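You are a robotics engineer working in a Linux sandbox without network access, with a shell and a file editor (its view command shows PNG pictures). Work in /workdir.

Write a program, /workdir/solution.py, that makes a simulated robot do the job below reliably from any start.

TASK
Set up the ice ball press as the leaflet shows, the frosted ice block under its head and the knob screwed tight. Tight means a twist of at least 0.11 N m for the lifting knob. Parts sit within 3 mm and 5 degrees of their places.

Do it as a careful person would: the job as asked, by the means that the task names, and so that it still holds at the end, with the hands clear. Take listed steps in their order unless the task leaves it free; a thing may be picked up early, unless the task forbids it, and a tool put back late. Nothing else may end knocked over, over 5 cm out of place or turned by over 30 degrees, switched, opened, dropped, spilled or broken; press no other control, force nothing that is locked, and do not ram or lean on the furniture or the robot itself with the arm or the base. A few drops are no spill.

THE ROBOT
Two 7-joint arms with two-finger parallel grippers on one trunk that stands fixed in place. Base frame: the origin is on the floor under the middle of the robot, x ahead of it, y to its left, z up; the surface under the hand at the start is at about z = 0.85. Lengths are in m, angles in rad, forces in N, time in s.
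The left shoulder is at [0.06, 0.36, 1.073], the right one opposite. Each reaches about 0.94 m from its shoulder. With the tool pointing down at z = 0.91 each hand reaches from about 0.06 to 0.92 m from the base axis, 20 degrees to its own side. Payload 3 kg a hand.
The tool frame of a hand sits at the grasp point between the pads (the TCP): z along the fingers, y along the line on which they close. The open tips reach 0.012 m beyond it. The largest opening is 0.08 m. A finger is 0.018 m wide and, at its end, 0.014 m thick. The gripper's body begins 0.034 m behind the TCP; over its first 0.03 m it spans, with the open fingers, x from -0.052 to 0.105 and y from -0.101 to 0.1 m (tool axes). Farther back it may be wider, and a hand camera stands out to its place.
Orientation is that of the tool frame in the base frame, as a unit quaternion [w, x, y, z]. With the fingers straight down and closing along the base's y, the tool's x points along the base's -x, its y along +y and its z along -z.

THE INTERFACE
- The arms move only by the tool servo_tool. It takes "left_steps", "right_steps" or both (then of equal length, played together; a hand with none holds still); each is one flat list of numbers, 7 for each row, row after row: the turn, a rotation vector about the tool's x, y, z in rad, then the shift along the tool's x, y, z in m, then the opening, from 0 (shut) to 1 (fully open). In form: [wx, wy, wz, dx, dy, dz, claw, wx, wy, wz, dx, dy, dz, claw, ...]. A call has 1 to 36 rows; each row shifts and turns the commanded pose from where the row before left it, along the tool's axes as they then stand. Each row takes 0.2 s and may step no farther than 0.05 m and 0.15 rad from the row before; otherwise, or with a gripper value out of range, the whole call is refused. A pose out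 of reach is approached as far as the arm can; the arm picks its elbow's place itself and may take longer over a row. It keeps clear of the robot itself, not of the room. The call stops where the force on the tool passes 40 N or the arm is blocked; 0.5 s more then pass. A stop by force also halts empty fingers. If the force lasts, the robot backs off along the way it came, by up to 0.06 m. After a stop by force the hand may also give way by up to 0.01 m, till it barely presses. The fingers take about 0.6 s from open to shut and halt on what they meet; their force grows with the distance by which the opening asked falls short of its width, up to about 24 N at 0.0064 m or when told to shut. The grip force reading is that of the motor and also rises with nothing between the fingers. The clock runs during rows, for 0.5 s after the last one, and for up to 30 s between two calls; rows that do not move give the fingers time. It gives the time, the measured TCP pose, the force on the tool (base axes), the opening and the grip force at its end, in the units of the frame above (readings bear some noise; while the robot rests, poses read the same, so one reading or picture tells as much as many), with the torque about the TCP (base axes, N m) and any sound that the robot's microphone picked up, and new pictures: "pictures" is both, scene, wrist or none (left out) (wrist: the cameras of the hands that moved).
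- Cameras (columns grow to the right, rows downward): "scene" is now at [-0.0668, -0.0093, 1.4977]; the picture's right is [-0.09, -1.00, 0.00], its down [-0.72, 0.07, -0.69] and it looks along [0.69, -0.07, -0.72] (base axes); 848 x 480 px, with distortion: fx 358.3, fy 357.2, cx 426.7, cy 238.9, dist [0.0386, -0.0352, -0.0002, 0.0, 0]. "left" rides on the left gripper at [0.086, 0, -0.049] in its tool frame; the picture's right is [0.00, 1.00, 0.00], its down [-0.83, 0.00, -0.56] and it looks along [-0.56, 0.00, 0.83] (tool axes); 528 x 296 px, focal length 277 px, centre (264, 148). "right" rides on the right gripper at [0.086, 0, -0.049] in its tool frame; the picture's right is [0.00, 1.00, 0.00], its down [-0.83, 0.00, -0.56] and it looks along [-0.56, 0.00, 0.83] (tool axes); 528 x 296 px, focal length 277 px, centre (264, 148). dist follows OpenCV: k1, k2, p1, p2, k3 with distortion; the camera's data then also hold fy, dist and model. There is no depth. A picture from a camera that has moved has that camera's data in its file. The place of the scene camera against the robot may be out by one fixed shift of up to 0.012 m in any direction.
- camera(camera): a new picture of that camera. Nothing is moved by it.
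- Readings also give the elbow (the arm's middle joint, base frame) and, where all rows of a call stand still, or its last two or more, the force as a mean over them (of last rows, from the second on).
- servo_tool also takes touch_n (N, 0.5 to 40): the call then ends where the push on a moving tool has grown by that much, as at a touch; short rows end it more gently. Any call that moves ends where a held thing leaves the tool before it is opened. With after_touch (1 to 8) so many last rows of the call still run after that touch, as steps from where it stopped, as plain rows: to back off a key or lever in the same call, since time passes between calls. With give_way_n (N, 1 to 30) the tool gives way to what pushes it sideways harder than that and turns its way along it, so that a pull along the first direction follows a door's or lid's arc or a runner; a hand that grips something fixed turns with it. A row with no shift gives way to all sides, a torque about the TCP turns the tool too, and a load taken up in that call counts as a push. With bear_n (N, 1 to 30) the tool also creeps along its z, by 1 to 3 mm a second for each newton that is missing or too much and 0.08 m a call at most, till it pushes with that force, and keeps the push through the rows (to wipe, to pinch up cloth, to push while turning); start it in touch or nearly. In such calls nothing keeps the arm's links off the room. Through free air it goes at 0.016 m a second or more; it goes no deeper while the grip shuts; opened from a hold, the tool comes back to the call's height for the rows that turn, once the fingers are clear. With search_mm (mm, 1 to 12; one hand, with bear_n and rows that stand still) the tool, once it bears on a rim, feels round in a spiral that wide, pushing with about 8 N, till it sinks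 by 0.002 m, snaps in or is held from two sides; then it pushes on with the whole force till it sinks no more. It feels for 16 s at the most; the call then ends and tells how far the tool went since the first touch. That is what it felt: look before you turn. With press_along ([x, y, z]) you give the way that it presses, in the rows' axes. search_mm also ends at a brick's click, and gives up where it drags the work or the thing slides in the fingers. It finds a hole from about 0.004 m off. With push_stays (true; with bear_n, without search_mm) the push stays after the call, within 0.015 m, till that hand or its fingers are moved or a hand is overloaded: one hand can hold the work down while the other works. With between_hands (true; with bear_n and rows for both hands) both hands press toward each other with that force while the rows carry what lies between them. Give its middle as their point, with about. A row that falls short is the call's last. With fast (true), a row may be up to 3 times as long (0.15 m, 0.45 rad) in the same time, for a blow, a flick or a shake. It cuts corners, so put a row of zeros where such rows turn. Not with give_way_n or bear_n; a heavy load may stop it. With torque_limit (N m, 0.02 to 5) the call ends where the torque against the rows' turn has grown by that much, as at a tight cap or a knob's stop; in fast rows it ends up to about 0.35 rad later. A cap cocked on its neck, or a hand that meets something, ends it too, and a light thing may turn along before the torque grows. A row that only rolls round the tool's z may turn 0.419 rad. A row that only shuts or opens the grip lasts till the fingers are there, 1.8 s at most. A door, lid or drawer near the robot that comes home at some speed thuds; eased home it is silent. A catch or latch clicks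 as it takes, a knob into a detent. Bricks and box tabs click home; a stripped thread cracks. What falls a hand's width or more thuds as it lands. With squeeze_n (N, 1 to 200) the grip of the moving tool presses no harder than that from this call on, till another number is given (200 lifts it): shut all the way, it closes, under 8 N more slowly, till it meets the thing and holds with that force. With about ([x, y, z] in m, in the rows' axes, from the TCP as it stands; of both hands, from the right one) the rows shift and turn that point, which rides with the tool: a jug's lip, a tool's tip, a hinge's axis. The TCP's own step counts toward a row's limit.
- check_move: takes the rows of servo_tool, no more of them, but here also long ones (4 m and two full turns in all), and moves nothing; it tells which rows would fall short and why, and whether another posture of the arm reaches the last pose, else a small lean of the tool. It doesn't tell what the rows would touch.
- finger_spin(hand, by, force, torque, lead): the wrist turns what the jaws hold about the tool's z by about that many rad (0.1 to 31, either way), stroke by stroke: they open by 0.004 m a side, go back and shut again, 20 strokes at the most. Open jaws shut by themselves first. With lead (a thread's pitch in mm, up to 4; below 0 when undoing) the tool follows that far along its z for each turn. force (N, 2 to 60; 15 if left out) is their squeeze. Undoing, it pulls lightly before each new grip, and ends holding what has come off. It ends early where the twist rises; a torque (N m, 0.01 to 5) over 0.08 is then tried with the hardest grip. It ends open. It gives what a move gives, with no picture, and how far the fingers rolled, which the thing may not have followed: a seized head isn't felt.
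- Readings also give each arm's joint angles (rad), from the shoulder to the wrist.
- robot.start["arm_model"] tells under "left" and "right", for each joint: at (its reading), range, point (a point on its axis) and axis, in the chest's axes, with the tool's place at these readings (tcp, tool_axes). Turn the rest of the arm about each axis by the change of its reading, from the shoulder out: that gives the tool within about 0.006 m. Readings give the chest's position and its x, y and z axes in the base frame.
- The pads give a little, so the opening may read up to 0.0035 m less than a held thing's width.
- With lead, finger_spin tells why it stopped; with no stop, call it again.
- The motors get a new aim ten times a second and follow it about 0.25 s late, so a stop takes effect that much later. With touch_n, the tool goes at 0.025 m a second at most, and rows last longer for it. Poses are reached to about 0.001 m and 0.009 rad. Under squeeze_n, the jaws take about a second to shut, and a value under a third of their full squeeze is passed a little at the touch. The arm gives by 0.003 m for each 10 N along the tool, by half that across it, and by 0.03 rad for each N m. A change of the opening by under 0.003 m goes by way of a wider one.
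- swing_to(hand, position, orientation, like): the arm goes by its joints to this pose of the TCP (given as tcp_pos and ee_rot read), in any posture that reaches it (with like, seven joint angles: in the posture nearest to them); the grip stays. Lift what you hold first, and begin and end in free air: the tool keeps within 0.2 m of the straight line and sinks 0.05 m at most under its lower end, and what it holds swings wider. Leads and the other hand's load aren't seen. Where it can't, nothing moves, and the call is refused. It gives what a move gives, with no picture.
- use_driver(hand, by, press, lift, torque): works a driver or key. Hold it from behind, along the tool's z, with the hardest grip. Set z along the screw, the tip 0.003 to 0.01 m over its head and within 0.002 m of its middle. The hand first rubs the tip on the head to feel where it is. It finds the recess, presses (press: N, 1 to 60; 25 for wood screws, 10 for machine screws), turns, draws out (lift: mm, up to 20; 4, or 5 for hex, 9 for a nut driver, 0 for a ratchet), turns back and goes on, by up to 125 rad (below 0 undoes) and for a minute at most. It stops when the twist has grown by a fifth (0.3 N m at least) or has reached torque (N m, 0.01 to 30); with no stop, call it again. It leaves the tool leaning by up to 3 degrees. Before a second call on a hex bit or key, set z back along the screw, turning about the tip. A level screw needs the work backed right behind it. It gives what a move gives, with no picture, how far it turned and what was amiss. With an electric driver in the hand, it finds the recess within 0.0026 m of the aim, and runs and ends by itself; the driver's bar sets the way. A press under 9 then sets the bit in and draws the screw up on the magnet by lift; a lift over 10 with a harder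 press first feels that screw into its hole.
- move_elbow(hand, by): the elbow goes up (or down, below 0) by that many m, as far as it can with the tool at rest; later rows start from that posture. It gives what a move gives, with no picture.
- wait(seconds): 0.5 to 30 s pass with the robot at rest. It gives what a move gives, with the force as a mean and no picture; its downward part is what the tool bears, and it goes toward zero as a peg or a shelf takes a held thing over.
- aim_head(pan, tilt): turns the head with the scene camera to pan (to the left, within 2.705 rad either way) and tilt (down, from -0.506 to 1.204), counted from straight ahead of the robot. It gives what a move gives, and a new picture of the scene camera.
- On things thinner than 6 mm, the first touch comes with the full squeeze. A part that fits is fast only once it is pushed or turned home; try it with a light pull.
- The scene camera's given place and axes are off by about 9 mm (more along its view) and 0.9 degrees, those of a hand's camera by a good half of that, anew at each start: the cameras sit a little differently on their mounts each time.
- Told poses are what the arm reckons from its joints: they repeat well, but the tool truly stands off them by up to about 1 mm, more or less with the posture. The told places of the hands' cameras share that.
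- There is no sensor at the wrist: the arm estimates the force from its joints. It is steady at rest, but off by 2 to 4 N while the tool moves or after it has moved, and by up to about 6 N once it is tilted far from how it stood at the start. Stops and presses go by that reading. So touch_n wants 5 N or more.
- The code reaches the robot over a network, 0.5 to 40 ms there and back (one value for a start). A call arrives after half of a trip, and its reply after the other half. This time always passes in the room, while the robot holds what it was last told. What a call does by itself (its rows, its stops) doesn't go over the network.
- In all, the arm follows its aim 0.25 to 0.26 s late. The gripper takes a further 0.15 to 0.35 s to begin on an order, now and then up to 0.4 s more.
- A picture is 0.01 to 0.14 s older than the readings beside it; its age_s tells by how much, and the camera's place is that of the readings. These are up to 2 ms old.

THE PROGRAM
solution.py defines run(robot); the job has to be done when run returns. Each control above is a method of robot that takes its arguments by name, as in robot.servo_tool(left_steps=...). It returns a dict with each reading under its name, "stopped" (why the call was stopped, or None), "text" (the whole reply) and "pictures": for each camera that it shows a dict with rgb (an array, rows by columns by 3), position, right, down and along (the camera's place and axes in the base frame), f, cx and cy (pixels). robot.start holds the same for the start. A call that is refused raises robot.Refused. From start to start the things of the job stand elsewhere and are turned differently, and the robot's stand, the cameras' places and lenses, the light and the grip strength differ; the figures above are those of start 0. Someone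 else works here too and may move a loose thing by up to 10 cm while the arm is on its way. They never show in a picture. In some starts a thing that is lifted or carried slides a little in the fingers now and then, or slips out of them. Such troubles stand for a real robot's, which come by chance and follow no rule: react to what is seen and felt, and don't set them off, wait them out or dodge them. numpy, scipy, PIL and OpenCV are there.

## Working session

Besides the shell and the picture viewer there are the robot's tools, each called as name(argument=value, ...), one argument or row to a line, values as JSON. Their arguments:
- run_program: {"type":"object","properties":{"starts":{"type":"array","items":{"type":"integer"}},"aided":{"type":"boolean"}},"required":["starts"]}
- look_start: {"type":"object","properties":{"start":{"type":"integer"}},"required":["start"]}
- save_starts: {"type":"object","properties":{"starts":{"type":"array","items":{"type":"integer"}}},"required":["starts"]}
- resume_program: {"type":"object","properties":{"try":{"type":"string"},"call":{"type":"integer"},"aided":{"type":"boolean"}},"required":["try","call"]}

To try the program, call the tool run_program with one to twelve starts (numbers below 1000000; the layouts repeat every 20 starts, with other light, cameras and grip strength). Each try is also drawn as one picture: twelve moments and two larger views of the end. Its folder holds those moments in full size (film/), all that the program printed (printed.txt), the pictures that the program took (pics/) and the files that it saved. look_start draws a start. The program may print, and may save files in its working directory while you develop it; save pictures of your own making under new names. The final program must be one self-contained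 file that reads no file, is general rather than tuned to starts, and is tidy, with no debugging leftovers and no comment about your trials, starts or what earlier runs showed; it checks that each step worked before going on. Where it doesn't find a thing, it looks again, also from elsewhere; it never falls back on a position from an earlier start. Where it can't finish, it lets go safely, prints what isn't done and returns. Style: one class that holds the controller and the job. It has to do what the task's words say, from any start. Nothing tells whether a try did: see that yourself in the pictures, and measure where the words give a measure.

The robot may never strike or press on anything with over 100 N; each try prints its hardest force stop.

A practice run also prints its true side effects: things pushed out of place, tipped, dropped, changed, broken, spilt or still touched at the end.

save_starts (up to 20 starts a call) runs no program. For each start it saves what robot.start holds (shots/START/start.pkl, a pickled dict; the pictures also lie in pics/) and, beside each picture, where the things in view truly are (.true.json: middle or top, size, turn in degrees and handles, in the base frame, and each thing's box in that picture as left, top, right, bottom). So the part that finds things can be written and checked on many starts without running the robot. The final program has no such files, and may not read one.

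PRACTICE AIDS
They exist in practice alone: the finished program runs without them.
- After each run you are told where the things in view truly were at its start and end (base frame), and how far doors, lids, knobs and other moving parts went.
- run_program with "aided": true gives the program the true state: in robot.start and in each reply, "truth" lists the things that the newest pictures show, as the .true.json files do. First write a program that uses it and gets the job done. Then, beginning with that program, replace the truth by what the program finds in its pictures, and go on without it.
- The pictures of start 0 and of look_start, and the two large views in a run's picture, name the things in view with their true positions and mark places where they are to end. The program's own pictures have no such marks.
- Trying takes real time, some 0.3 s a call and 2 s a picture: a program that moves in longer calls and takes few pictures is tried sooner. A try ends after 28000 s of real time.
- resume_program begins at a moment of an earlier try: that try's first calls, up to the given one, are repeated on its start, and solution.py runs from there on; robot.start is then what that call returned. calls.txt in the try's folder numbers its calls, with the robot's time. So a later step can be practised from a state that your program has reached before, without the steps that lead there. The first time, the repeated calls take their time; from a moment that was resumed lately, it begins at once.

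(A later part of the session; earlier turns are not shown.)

```bash
cd /workdir && wc -l p*.py && cat p4b_fallen.py
```

```text
   135 p1_geom.py
   120 p2_parts.py
   188 p3_see.py
   148 p4_find.py
   195 p4b_fallen.py
   537 p5_ctl.py
   502 p5_v2.py
   393 p6_job.py
  2218 total


# ---------------------------------------------------------------- finding parts that have fallen

def grain_of(view, distance):
    """Which way the lines of a picture run (as doubled angles), and where it glints or is as blue
    as steel, which a shadow is not. The edges of known things are left out."""
    down, right = np.gradient(cv2.GaussianBlur(view.gray, (0, 0), 0.7))
    unknown = np.ones(view.gray.shape, np.float32)
    for body, T in view.covers:
        points, heights = placed(T, body.points), body.points[:, 2]
        if T is view.tool or body is SHAPES["leaflet"].solids[0]:
            cv2.fillConvexPoly(unknown, outline_of(view, points), 0)
        for part in (points, points[heights > heights.mean()], points[heights < heights.mean()]):
            cv2.polylines(unknown, [outline_of(view, part)], True, 0, 7)
    blur = 0.7 * ROD_RADIUS * view.focal[0] / distance
    slope = right + 1j * down
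    slope *= unknown * np.abs(slope) / (np.abs(slope) ** 2 + (2 * FAINT) ** 2)

    def spread(field):
        return cv2.GaussianBlur(field.real, (0, 0), blur) + 1j * cv2.GaussianBlur(field.imag, (0, 0), blur)

    def doubled(field):
        return field ** 2 / (np.abs(field) + 1e-9)

    # A lone edge, whose slopes all point one way, cancels out.
    grain = spread(doubled(slope)) - doubled(spread(slope))
    tint = cv2.GaussianBlur(np.clip(128 - 800 * view.warm / (view.gray + 0.05), 0, 255), (0, 0), 1.2)
    bluer = np.clip((tint - cv2.medianBlur(tint.astype(np.uint8), 2 * int(5 * blur) + 1)) / 25, 0, 1)
    glint = cv2.morphologyEx(view.gray, cv2.MORPH_TOPHAT, np.ones((int(blur) + 3,) * 2))
    steel = unknown * (bluer + np.clip(5 * glint - 0.15, 0, 1))
    steel = cv2.GaussianBlur(steel, (0, 0), blur) - cv2.GaussianBlur(steel, (0, 0), 3 * blur)
    return [field.astype(np.float32) for field in (grain.real, grain.imag, steel)]


def streak_scores(view, grain, middles, axis):
    """How much a picture looks like a rod along the axis through each of the middles."""
    stations = np.r_[-0.075, -0.065, np.linspace(-0.05, 0.05, 11), 0.065, 0.075]
    pixels = project(view, middles[:, None] + stations[:, None] * axis)
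    angle = 2 * np.arctan2(*(pixels[:, -1] - pixels[:, 0]).T[::-1])[:, None]
    lined = -sample(grain[0], pixels) * np.cos(angle) - sample(grain[1], pixels) * np.sin(angle)
    lined = 0.5 * lined + sample(grain[2], pixels)
    lined *= np.all((pixels > 0) & (pixels < view.size - 1), axis=2)
    beyond = np.maximum(lined[:, :2].mean(1), lined[:, -2:].mean(1))
    return lined[:, 2:-2].mean(1) - np.maximum(beyond, 0)


def rod_matches(views, middles, directions):
    """For each middle, the best score of a rod there and its axis, out of some (yaw, slope)."""
    grains = [grain_of(view, np.linalg.norm(middles.mean(0) - view.camera[:3, 3])) for view in views]
    axes = np.array([turn((0, 0, yaw)) @ turn((0, -slope, 0))[:, 0] for yaw, slope in directions])
    scores = np.array([np.mean([streak_scores(view, grain, middles, axis)
                                for view, grain in zip(views, grains)], axis=0) for axis in axes])
    return scores.max(0), axes[scores.argmax(0)]


def along_axis(middle, axis, name):
    """A pose of a round part with this middle and axis; its y is level."""
    across = np.cross(UP, axis) if abs(axis[2]) < 0.999 else np.array([0.0, 1.0, 0.0])
    across /= np.linalg.norm(across)
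    return pose(middle, np.c_[np.cross(across, axis), across, axis]) @ pose(-MIDDLES[name])


def lattice(*lines):
    return np.stack(np.meshgrid(*lines), axis=-1).reshape(-1, len(lines))


def on_top(view, points):
    """Points of the table, each raised onto the known thing that stands there."""
    points = points.copy()
    for body, T in view.covers:
        if T is not view.tool and body is not SHAPES["leaflet"].solids[0]:
            local = placed(inverse(T), points)
            local[:, 2] = body.points[:, 2].mean()
            under = (local @ body.planes[:, :3].T + body.planes[:, 3]).max(1) < 0
            points[under, 2] = np.maximum(points[under, 2], placed(T, body.points)[:, 2].max())
    return points


def rod_suspects(views, surface, leaflet):
    """Rough poses of a lost rod, standing or lying. Where two overviews agree, less is asked of them."""
    feet = placed(surface, lattice(np.arange(-0.27, 0.27, 0.003), np.arange(-0.31, 0.06, 0.003), [0.0]))
    feet = on_top(views[0], feet[placed(inverse(leaflet), feet)[:, 1] < 0.01])
    scores = np.sort([rod_matches([view], feet + MIDDLES["rod"], [(0, np.pi / 2)])[0] for view in views], axis=0)
    found = [(merits.max(), pose(feet[merits.argmax()]))
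             for merits in (scores[-2:].min(0) + 0.25, scores[-1]) if merits.max() > 0.39]
    middles = feet + 0.006 * UP
    for view in views[-2:]:
        scores, axes = rod_matches([view], middles, lattice(np.arange(0, np.pi, 0.06), [0.0]))
        best = scores.argmax()
        if scores[best] > 0.25:
            found.append((scores[best], along_axis(middles[best], axes[best], "rod")))
    return found


def part_suspects(views, name, surface, leaflet):
    """Rough poses of a lost part, at patches of its colour that have about its size."""
    found = []
    for view in views[-2:]:
        for pixel, area in patches(view, name):
            T = pose(on_level(view, pixel, surface[2, 3] + 0.022) - MIDDLES[name])
            share = area / (cv2.contourArea(outline_of(view, placed(T, coloured_part(name)))) + 1)
            if 0.25 < share < 2.5 and before_leaflet(view, leaflet, T):
                found.append((-abs(np.log(share)), T))
    return [(score + sum(apart(T, other) < 0.025 for _, other in found), T) for score, T in found]


def suspects(views, name, surface, leaflet):
    """Where overviews may show a lost part, the likeliest places first."""
    found = rod_suspects(views, surface, leaflet) if name == "rod" else part_suspects(views, name, surface, leaflet)
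    return [T for _, T in sorted(found, key=lambda pair: -pair[0])[:4]]


def patches(view, name):
    """The middles and areas of the patches with a part's colour, but for known things like it."""
    mask = colour_mask(view, name).astype(np.uint8)
    for body, T in view.covers:
        if T is view.tool or body is SHAPES["leaflet"].solids[0] or (
                name == "knob" and body is SHAPES["base"].solids[0]):
            cv2.fillConvexPoly(mask, outline_of(view, placed(T, body.points)), 0)
    mask = cv2.morphologyEx(mask, cv2.MORPH_OPEN, np.ones((5, 5)))
    _, _, stats, centres = cv2.connectedComponentsWithStats(mask)
    return list(zip(centres[1:], stats[1:, cv2.CC_STAT_AREA]))


def in_socket(views, socket, play):
    """The pose of a rod in a hole, where it may lean any way by the play (rad)."""
    pivot = pose((0, 0, 0.011))
    line = np.arange(-int(play / 0.0125), int(play / 0.0125) + 1) * 0.0125
    poses = [socket @ pivot @ pose(axes=turn(lean)) @ inverse(pivot)
             for lean in lattice(line, line, [0.0]) if np.linalg.norm(lean) < play]
    T = best_match(views, SHAPES["rod"], poses, lattice(*[(-0.001, 0, 0.001)] * 2, [0.0]), 1.0)
    return fit(views, SHAPES["rod"], T, (0.0005, 0.0005, 0, 0.005, 0.005, 0), (3, 2.5), pivot)


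def standing_rod(views, guess, table, sockets):
    """The pose of a rod that stands free or in one of the (support, socket), from two views, or None."""
    line = np.arange(-0.016, 0.0161, 0.001)
    T = best_match(views, SHAPES["rod"], [pose(guess[:3, 3])], lattice(line, line, [0.0]), 1.0)
    T = fit(views, SHAPES["rod"], T, (0.003, 0.003, 0, 0, 0, 0), (3, 2.5))
    options = [in_socket(views, socket, PLAY[support]) for support, socket in sockets if apart(socket, guess) < 0.02]
    if all(apart(socket, T) > 0.004 for _, socket in sockets):
        options.append(pose(on_top(views[0], levelled(T, table)[None, :3, 3])[0]))
    credits = [[credit(view, "rod", T) for view in views] for T in options]
    good = [(np.mean(shares), k) for k, shares in enumerate(credits) if min(shares) > 0.5]
    return options[max(good)[1]] if good and max(good)[0] > GOOD else None


def fallen_rod(views, guess, table):
    """The pose of a rod that lies, flat or on something, from views on both sides of it, or None."""
    middle, axis = placed(guess, MIDDLES["rod"]), guess[:3, 2]
    for step, count, swing in ((0.003, 8, 0.07), (0.001, 4, 0.02)):
        yaw, slope = np.arctan2(axis[1], axis[0]), np.arcsin(axis[2])
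        line = step * np.arange(-count, count + 1)
        middles = middle + lattice(line, line, line)
        middles = middles[middles[:, 2] > table + ROD_RADIUS - 0.002]
        scores, axes = rod_matches(views, middles, lattice(
            yaw + swing * np.arange(-3, 4), slope + swing * np.arange(-count, count + 1)))
        middle, axis = middles[scores.argmax()], axes[scores.argmax()]
    middles = middle * (1, 1, 0) + lattice(*[np.arange(-0.008, 0.0081, 0.001)] * 2, [table + ROD_RADIUS])
    flat, axes = rod_matches(views, middles, lattice(yaw + swing * np.arange(-5, 6), [0.0]))
    if flat.max() > 0.9 * scores.max():
        middle, axis = middles[flat.argmax()], axes[flat.argmax()]
    return along_axis(middle, axis, "rod") if scores.max() > 0.33 else None


def resolve_part(views, name, guess):
    """The pose of a part that may have come to rest on any side, from two views, or None."""
    rays = []
    for view in views:
        expected = project(view, placed(guess, MIDDLES[name]))
        near = [(area / (40 + np.linalg.norm(pixel - expected)) ** 2, *pixel)
                for pixel, area in patches(view, name)]
        if not near:
            return None
        ray = on_level(view, max(near)[1:], 0.0) - view.camera[:3, 3]
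        rays.append((np.eye(3) - np.outer(ray, ray) / (ray @ ray), view.camera[:3, 3]))
    middle = np.linalg.solve(sum(P for P, _ in rays), sum(P @ eye for P, eye in rays))
    quarter = np.pi / 2
    sides = {"ice": [(0, 0, 0), (quarter, 0, 0)],
             "knob": [(0, 0, 0), (quarter, 0, 0), (np.pi, 0, 0)],
             "head": [(0, 0, 0), (quarter, 0, 0), (0, quarter, 0), (np.pi, 0, 0)]}[name]
    form, pivot = SHAPES[name], pose(MIDDLES[name])
    line = np.arange(-0.009, 0.0091, 0.0015)
    best = (0.0, None)
    for side in sides:
        starts = [pose(middle, turn((0, 0, yaw)) @ turn(side)) @ inverse(pivot)
                  for yaw in np.arange(0, 2 * np.pi, np.pi / 12)]
        for first in range(0, 24, 4):
            T = best_match(views, form, starts[first:first + 4], lattice(line, line, line[2:-2:2]), 2.0)
            T = fit(views, form, T, (0.01,) * 3 + (0.15,) * 3, (10, 6, 4, 2.5, 2.5), pivot)
            score = np.mean([credit(view, name, T) for view in views]) + 0.03 * (tilt_of(T) < 0.1)
            if score > best[0]:
                best = (score, T)
    return best[1] if best[0] > GOOD else None
```

```bash
cd /workdir && cat p1_geom.py p2_parts.py p3_see.py
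```

```text
"""Sets up the ice ball press: guide rods, ice block, head, and the knob screwed tight.

Every part is found by laying its known shape over the edges in the pictures. The hand
cameras are first calibrated on the press base; each part is then measured on the table,
measured again in the fingers, lowered by touch, and checked in its place.
"""
from types import SimpleNamespace as Record

import cv2
import numpy as np
from scipy.spatial import ConvexHull
from scipy.spatial.transform import Rotation

# ---------------------------------------------------------------- poses (4 x 4 matrices)

UP = np.array([0.0, 0.0, 1.0])
DOWN = np.diag([-1.0, 1.0, -1.0])


def pose(position=(0, 0, 0), axes=np.eye(3)):
    T = np.eye(4)
    T[:3, :3], T[:3, 3] = axes, position
    return T


def turn(vector):
    return cv2.Rodrigues(np.array(vector, float))[0]


def turn_between(a, b):
    """The rotation vector, in the axes of pose a, that turns a into b."""
    return Rotation.from_matrix(a[:3, :3].T @ b[:3, :3]).as_rotvec()


def upright(x, y, z, yaw=0.0):
    return pose((x, y, z), turn((0, 0, yaw)))


def hand_pose(position, yaw, pitch=0.0):
    """Fingers down; at yaw 0 the hand's camera is on the robot's side."""
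    return pose(position, turn((0, 0, yaw)) @ DOWN @ turn((0, pitch, 0)))


def nudged(T, step):
    """T after a shift step[:3] and a turn step[3:] in its own axes."""
    return T @ pose(step[:3], turn(step[3:6]))


def shifted(T, shift):
    return pose(shift) @ T


def raised(T, height):
    return shifted(T, height * UP)


def placed(T, points):
    return np.asarray(points) @ T[:3, :3].T + T[:3, 3]


def inverse(T):
    return pose(-T[:3, :3].T @ T[:3, 3], T[:3, :3].T)


def yaw_of(T):
    return np.arctan2(T[1, 0], T[0, 0])


def levelled(T, z):
    return upright(T[0, 3], T[1, 3], z, yaw_of(T))


def heading(T):
    """The yaw of a hand pose."""
    return np.arctan2(-T[0, 1], T[1, 1])


def pitch_of(T):
    """How far a hand pose raises the camera's side."""
    return np.arctan2(T[2, 0], -T[2, 2])


def unpitched(T):
    return hand_pose(T[:3, 3], heading(T))


def tilt_of(T):
    return np.arccos(np.clip(T[2, 2], -1, 1))


def wrapped(angle, period=2 * np.pi):
    return (angle + period / 2) % period - period / 2


def apart(a, b):
    """The level distance between two poses."""
    return np.linalg.norm(a[:2, 3] - b[:2, 3])


# ---------------------------------------------------------------- shapes

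def ring(radius, z, x=0.0, corners=32):
    a = (np.arange(corners) + 0.5) * 2 * np.pi / corners
    return np.c_[x + radius * np.cos(a), radius * np.sin(a), np.full(corners, z)]


def plate(length, width, radius, z):
    """The outline of a rectangle with rounded corners."""
    points = []
    for k, (sx, sy) in enumerate(((1, 1), (-1, 1), (-1, -1), (1, -1))):
        for a in (k + np.linspace(0, 1, 5)) * np.pi / 2:
            points.append((sx * (length / 2 - radius) + radius * np.cos(a),
                           sy * (width / 2 - radius) + radius * np.sin(a), z))
    return np.array(points)


def solid(*layers):
    """The convex body around some point sets."""
    points = np.vstack(layers)
    planes = ConvexHull(points).equations
    _, first = np.unique(planes.round(5), axis=0, return_index=True)
    return Record(points=points, planes=planes[first])


def box(xs, ys, zs):
    return solid([(x, y, z) for x in xs for y in ys for z in zs])


def shape(solids, outlines=(), lines=()):
    """Bodies, the silhouettes (body number, look) and the flat closed lines (points, look).

    The look tells how the inside of an edge differs from its outside.
    """
    return Record(solids=solids, outlines=outlines, lines=lines)


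DARK, WARM, COOL, ANY = range(4)
FAINT = 0.015            # the weakest step in brightness that counts as an edge
GOOD = 0.62              # the share of a thing's edges that a picture has to bear out

# The parts, each with its origin in the middle of its foot (m).
BLOCK_TOP, SEAT, HOLE_FOOT, HOLE_SPAN = 0.056, 0.053, 0.032, 0.036
ROD_LENGTH, ROD_RADIUS = 0.11, 0.005
HOLDER_TOP, HOLDER_FOOT, HOLDER_SPAN = 0.03, 0.008, 0.03
PLAY = {"holder": 0.105, "base": 0.045}      # how far a rod can lean in their holes (rad)
ICE_HEIGHT, ICE_RADIUS = 0.044, 0.024
HEAD_HEIGHT, HEAD_WIDTH, HEAD_RECESS, STUD_TOP = 0.042, 0.058, 0.003, 0.053
KNOB_HEIGHT, KNOB_WIDTH, THREAD_PITCH = 0.03, 0.0345, 1.25


def prism(length, width, radius, low, high, bevel=0.0005):
    inner = (length - 2 * bevel, width - 2 * bevel, radius - bevel)
    return solid(plate(*inner, low), plate(length, width, radius, low + bevel),
                 plate(length, width, radius, high - bevel), plate(*inner, high))


def cylinder(radius, low, high, bevel, corners=32):
    inner = radius - bevel
    return solid(*(ring(r, z, 0, corners) for r, z in (
        (inner, low), (radius, low + bevel), (radius, high - bevel), (inner, high))))


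# The leaflet leans back from the middle of its lower edge; its view from above is a landmark.
SHEET = pose((0, 0, 0.0057), turn((np.pi / 2 - 0.545, 0, 0)))
PANEL = SHEET @ pose((0.1268, 0.0626, 0))

SHAPES = {
    "leaflet": shape(
        [solid(placed(SHEET, box((-0.212, 0.212), (-0.004, 0.305), (-0.006, -0.0006)).points))], [],
        [(placed(PANEL, plate(0.134, 0.1034, 0.005, 0)), DARK),
         (placed(PANEL, plate(0.0872, 0.0514, 0.004, 0)), WARM),
         (placed(PANEL, ring(0.0156, 0)), DARK)]),
    "base": shape(
        [prism(0.1492, 0.1153, 0.0055, 0, 0.0115), prism(0.098, 0.065, 0.005, 0.005, BLOCK_TOP)],
        [(0, DARK)],
        [(plate(0.098, 0.065, 0.005, BLOCK_TOP), ANY), (ring(0.0253, BLOCK_TOP), ANY),
         (ring(0.0053, BLOCK_TOP, HOLE_SPAN), DARK), (ring(0.0053, BLOCK_TOP, -HOLE_SPAN), DARK)]),
    "holder": shape([prism(0.1096, 0.0434, 0.002, 0, HOLDER_TOP)], [(0, WARM)]),
    "rod": shape([solid(*(ring(r, z, 0, 24) for r, z in (
        (0.0038, 0), (ROD_RADIUS, 0.0025), (ROD_RADIUS, ROD_LENGTH - 0.0025), (0.0038, ROD_LENGTH))))],
        [(0, ANY)]),
    "ice": shape([cylinder(ICE_RADIUS, 0, ICE_HEIGHT, 0.0015)], [(0, COOL)],
                 [(ring(ICE_RADIUS, ICE_HEIGHT - 0.0015), ANY)]),
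    "head": shape(
        [prism(0.098, HEAD_WIDTH, 0.005, 0, HEAD_HEIGHT, 0.0008),
         cylinder(0.004, HEAD_HEIGHT, STUD_TOP, 0.0008, 16)],
        [(0, WARM)],
        [(ring(0.0057, HEAD_HEIGHT, x), DARK) for x in (HOLE_SPAN, -HOLE_SPAN)]),
    "knob": shape([cylinder(0.0175, 0.015, KNOB_HEIGHT, 0.001, 12),
                   cylinder(0.0105, 0, 0.016, 0.0004)], [(0, DARK), (1, DARK)]),
}
SYMMETRY = {"leaflet": 2 * np.pi, "base": np.pi, "holder": np.pi, "head": np.pi,
            "knob": np.pi / 6, "ice": 0.0, "rod": 0.0}

MIDDLES = {"rod": ROD_LENGTH / 2 * UP, "ice": ICE_HEIGHT / 2 * UP, "head": HEAD_HEIGHT / 2 * UP,
           "knob": 0.02 * UP}

# The lean from which a part that is let go surely falls back onto its foot (rad).
RIGHTS_ITSELF = {"rod": 0.0, "ice": 0.3, "head": 0.2, "knob": 0.14}

# How far above its foot each part is gripped, how wide it is there, how far the jaws open
# and how hard they press while it is carried (N): light parts are not pinched needlessly.
FIRM = 200
GRIPS = {"rod": Record(height=0.094, width=0.0097, opening=0.04, squeeze=6),
         "ice": Record(height=0.0455, width=0.0475, opening=0.074, squeeze=10),
         "head": Record(height=0.034, width=HEAD_WIDTH, opening=0.08, squeeze=FIRM),
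         "knob": Record(height=0.0255, width=KNOB_WIDTH, opening=0.06, squeeze=6)}

# ---------------------------------------------------------------- the hand, in the tool's axes

FULL_OPENING, TIP = 0.08, 0.012
CAMERA_AXES = np.array([[0, -0.8269, -0.5624], [1, 0, 0], [0, -0.5624, 0.8269]])
CAMERA = pose((0.086, 0, -0.049), CAMERA_AXES / np.linalg.norm(CAMERA_AXES, axis=0))
HAND_BOXES = [((-0.024, 0.024), (-0.101, 0.101), (-0.05, -0.034)),
              ((-0.032, 0.032), (-0.104, 0.104), (-0.13, -0.05)),
              ((-0.052, -0.03), (-0.011, 0.011), (-0.08, -0.045)),
              ((0.066, 0.105), (-0.02, 0.02), (-0.12, -0.037)),
              ((-0.06, 0.06), (-0.06, 0.06), (-0.3, -0.1))]


def finger_boxes(opening):
    boxes = []
    for near, far, zs in ((0.0, 0.015, (-0.008, TIP)), (0.003, 0.027, (-0.034, -0.008))):
        for side in (1, -1):
            ys = sorted(side * (opening / 2 + y) for y in (near, far))
            boxes.append(((-0.0105, 0.0105), ys, zs))
    return boxes


HAND_CORNERS = np.vstack([box(*sides).points for sides in HAND_BOXES])
FINGER_CORNERS = box((-0.009, 0.009), (-0.02, 0.02), (0, TIP)).points


def surface_points(form, spacing):
    """A cloud of points over the bodies of a shape."""
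    cloud = []
    for body in form.solids:
        for a, b, c in body.points[ConvexHull(body.points).simplices]:
            n = int(max(map(np.linalg.norm, (a - b, b - c, c - a))) / spacing) + 1
            i, j = np.tril_indices(n + 1)
            cloud.append(a + np.outer(i / n, b - a) + np.outer(j / n, c - b))
    cloud = np.vstack(cloud)
    return cloud[np.unique((cloud / spacing).round(), axis=0, return_index=True)[1]]


CLOUDS = {name: surface_points(form, 0.01 if name == "leaflet" else 0.004)
          for name, form in SHAPES.items()}


def gap(boxes, T, cloud):
    """The distance from boxes at pose T to a cloud of points, below zero if they overlap."""
    boxes = np.array(boxes)
    local = placed(inverse(T), cloud)[:, None]
    outside = np.maximum(boxes[..., 0] - local, local - boxes[..., 1])
    return (np.linalg.norm(np.maximum(outside, 0), axis=2) + np.minimum(outside.max(2), 0)).min()

# ---------------------------------------------------------------- pictures

def make_view(picture):
    """A picture without distortion, with its camera's pose as told and as corrected."""
    rgb = np.asarray(picture["rgb"], np.float32)
    focal = np.array([picture["f"], picture.get("fy", picture["f"])], float)
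    centre = np.array([picture["cx"], picture["cy"]], float) - 0.5
    if picture.get("dist") is not None:
        K = np.array([[focal[0], 0, centre[0]], [0, focal[1], centre[1]], [0, 0, 1]])
        rgb = cv2.undistort(rgb, K, np.array(picture["dist"], float))
    u, _, v = np.linalg.svd(np.array([picture[k] for k in ("right", "down", "along")], float).T)
    told = pose(picture["position"], u @ v)
    gray = rgb.mean(2)
    ratio = np.log((rgb[..., 0] + 1) / (rgb[..., 2] + 1))
    plain = (gray > np.percentile(gray, 40)) & (ratio < np.percentile(ratio, 10) + 0.35)
    white = np.median(rgb[plain if plain.any() else gray >= 0], axis=0) + 1
    rgb = rgb / white
    return Record(rgb=rgb, gray=rgb.mean(2), warm=rgb[..., 0] - rgb[..., 2], focal=focal,
                  centre=centre, size=np.array(gray.shape[::-1]), told=told, camera=told,
                  covers=[], tool=None, rough=False)


def project(view, points, camera=None):
    local = placed(inverse(view.camera if camera is None else camera), points)
    return local[..., :2] / np.maximum(local[..., 2:], 0.005) * view.focal + view.centre


def on_level(view, pixel, z):
    """Where the ray through a pixel meets the level plane at height z."""
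    ray = view.camera[:3, :3] @ np.r_[(np.asarray(pixel) - view.centre) / view.focal, 1]
    return view.camera[:3, 3] + ray * (z - view.camera[2, 3]) / min(ray[2], -1e-3)


def sample(image, pixels):
    flat = np.asarray(pixels, np.float32).reshape(-1, 2)
    rows = np.resize(flat, (len(flat) // 1024 + 1, 1024, 2))
    values = cv2.remap(image, rows, None, cv2.INTER_LINEAR, borderMode=cv2.BORDER_REPLICATE)
    return values.ravel()[:len(flat)].reshape(pixels.shape[:-1])


def behind(body, T, eye, points, margin):
    """Which points a body at pose T, grown by the margin, hides from the eye."""
    eye, points = placed(inverse(T), eye), placed(inverse(T), points)
    height = body.planes[:, :3] @ eye + body.planes[:, 3] - margin
    slope = (points - eye) @ body.planes[:, :3].T
    share = -height / np.where(np.abs(slope) < 1e-12, 1e-12, slope)
    enter = np.where(slope < 0, share, 0).max(1)
    leave = np.where(slope >= 0, share, 1).min(1)
    return enter < np.minimum(leave, 1)


def along_loop(view, T, loop, spacing):
    """Evenly spaced points of a closed line, with their outward normals in the picture."""
    loop = np.vstack([loop, loop[:1]])
    pixels = project(view, placed(T, loop))
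    sides = np.diff(pixels, axis=0)
    lengths = np.linalg.norm(sides, axis=1) + 1e-9
    ends = np.r_[0, np.cumsum(lengths)]
    count = int(np.clip(ends[-1] / spacing, 12, 400))
    at = (np.arange(count) + 0.5) * ends[-1] / count
    k = np.searchsorted(ends, at) - 1
    points = loop[k] + (loop[k + 1] - loop[k]) * ((at - ends[k]) / lengths[k])[:, None]
    sense = np.sign(np.sum(pixels[:-1, 0] * pixels[1:, 1] - pixels[1:, 0] * pixels[:-1, 1]))
    return points, sense * sides[k, ::-1] * (1, -1) / lengths[k, None]


def visible_edges(view, form, T, spacing=3.0):
    """The edge points of a shape at pose T that the camera should see."""
    eye = view.camera[:3, 3]
    loops = [(points, look, None) for points, look in form.lines]
    for k, look in form.outlines:
        corners = form.solids[k].points
        pixels = project(view, placed(T, corners)).astype(np.float32)
        loops.append((corners[cv2.convexHull(pixels, returnPoints=False)[:, 0]], look, k))
    found = []
    for number, (loop, look, own) in enumerate(loops):
        points, normals = along_loop(view, T, loop, spacing)
        world = placed(T, points)
        pixels = project(view, world)
        keep = np.all((pixels > 3) & (pixels < view.size - 4), axis=1)
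        for k, body in enumerate(form.solids):
            if k != own:
                keep &= ~behind(body, T, eye, world, -0.0004)
            if k != own and own is not None and (k, look) in form.outlines:
                keep &= ~behind(body, T, eye, 2 * world - eye, 0.0)
        for body, at in view.covers:
            keep &= ~behind(body, at, eye, world, 0.0015)
        found.append((points[keep], normals[keep], np.full(keep.sum(), look),
                      np.full(keep.sum(), number)))
    points, normals, looks, numbers = (np.concatenate(column) for column in zip(*found))
    return Record(points=points, normals=normals, looks=looks, loops=numbers)


def contrast(looks, gray, warm):
    """How strongly steps in brightness and warmth (inside less outside) bear out the looks."""
    looks = looks.reshape(looks.shape + (1,) * (gray.ndim - 1))
    return np.select([looks == DARK, looks == WARM, looks == COOL],
                     [-gray, warm, 0.5 * np.abs(gray) - 2 * warm], np.hypot(gray, warm))


def find_edges(view, edges, T, reach):
    """Looks across each edge point, up to reach pixels, for the edge in the picture."""
    pixels = project(view, placed(T, edges.points))
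    offsets = np.arange(-reach - 1.5, reach + 1.6, 0.5)
    sideways = edges.normals[:, ::-1] * (1, -1)
    grid = (pixels[:, None, None] + offsets[:, None, None] * edges.normals[:, None, None]
            + np.array([-1.0, 0.0, 1.0])[:, None] * sideways[:, None, None])
    gray, warm = (sample(image, grid).mean(2) for image in (view.gray, view.warm))
    strength = contrast(edges.looks, gray[:, :-4] - gray[:, 4:], warm[:, :-4] - warm[:, 4:])
    offsets, middle = offsets[3:-3], strength[:, 1:-1]
    peaks = (middle >= strength[:, :-2]) & (middle > strength[:, 2:])
    merit = np.where(peaks, middle, 0) * np.exp(-0.5 * (offsets / reach) ** 2)
    rows, best = np.arange(len(pixels)), merit.argmax(1)
    a, b, c = (strength[rows, best + k] for k in range(3))
    offset = offsets[best] + 0.25 * np.clip((c - a) / np.maximum(2 * b - a - c, 1e-6), -1, 1)
    weight = np.clip((merit[rows, best] - FAINT) / (3 * FAINT), 0, 1)
    return pixels + offset[:, None] * edges.normals, weight


def solve(misses, weights, start, spread, scale):
    """Robust least squares: pixel misses(x) against a prior of the given spread about zero."""
    x, free = start.copy(), np.flatnonzero(spread)
    for _ in range(4):
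        miss = misses(x)
        slopes = np.array([(misses(x + 1e-5 * np.eye(len(x))[k]) - miss) / 1e-5 for k in free])
        weighted = slopes * weights / (1 + (miss / scale) ** 2) ** 2
        prior = 1 / spread[free] ** 2
        x[free] -= np.linalg.solve(weighted @ slopes.T + np.diag(prior),
                                   weighted @ miss + prior * x[free])
    return x


def misfit(view, edges, found, T, camera=None):
    return ((project(view, placed(T, edges.points), camera) - found) * edges.normals).sum(1)


def agreement(view, form, T):
    """The share of a shape's visible edge points that the picture shows, and their number."""
    edges = visible_edges(view, form, T)
    if len(edges.points) < 10:
        return 0.0, 0
    found, weight = find_edges(view, edges, T, 2.5)
    return np.mean((np.abs(misfit(view, edges, found, T)) < 1.2) & (weight > 0.2)), len(found)


def fit(views, form, guess, spread, reaches=(6, 4, 2.5, 2.5), pivot=np.eye(4)):
    """The pose that suits the pictures, within the spread about a pivot fixed in the shape."""
    def moved(x):
        return nudged(guess @ pivot, x) @ inverse(pivot)

    x = np.zeros(6)
    for reach in reaches:
        seen = [(view, visible_edges(view, form, moved(x))) for view in views]
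        seen = [(view, edges, *find_edges(view, edges, moved(x), reach))
                for view, edges in seen if len(edges.points) >= 10]
        if not seen:
            break
        x = solve(lambda x: np.concatenate([misfit(*s[:3], moved(x)) for s in seen]),
                  np.concatenate([s[3] for s in seen]), x, np.array(spread), 0.5 * reach)
    return moved(x)


def best_match(views, form, poses, shifts, blur):
    """The pose and shift, out of all their pairs, with the most contrast on the shape's edges."""
    scores = np.zeros((len(poses), len(shifts)))
    for view in views:
        gray, warm = (cv2.GaussianBlur(image, (0, 0), blur) for image in (view.gray, view.warm))
        for row, T in zip(scores, poses):
            edges = visible_edges(view, form, T, 5.0)
            if len(edges.points) >= 10:
                pixels = project(view, placed(T, edges.points)[:, None] + shifts)
                across = 1.5 * blur * edges.normals[:, None]
                steps = (sample(image, pixels - across) - sample(image, pixels + across)
                         for image in (gray, warm))
                row += np.tanh(contrast(edges.looks, *steps) / (8 * FAINT)).mean(0)
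    row, column = np.unravel_index(scores.argmax(), scores.shape)
    return shifted(poses[row], shifts[column])


def slide_match(view, form, guess, radius, yaws=(0.0,)):
    """The best level shift (up to radius) and turn of a shape."""
    distance = np.linalg.norm(guess[:3, 3] - view.camera[:3, 3])
    step = max(1.5 * distance / view.focal[0], radius / 18)
    line = np.arange(-int(radius / step), int(radius / step) + 1) * step
    shifts = np.array([(x, y, 0) for x in line for y in line if np.hypot(x, y) <= radius])
    poses = [pose(guess[:3, 3], turn((0, 0, yaw)) @ guess[:3, :3]) for yaw in yaws]
    return best_match([view], form, poses, shifts, 0.6 * step * view.focal[0] / distance)
```

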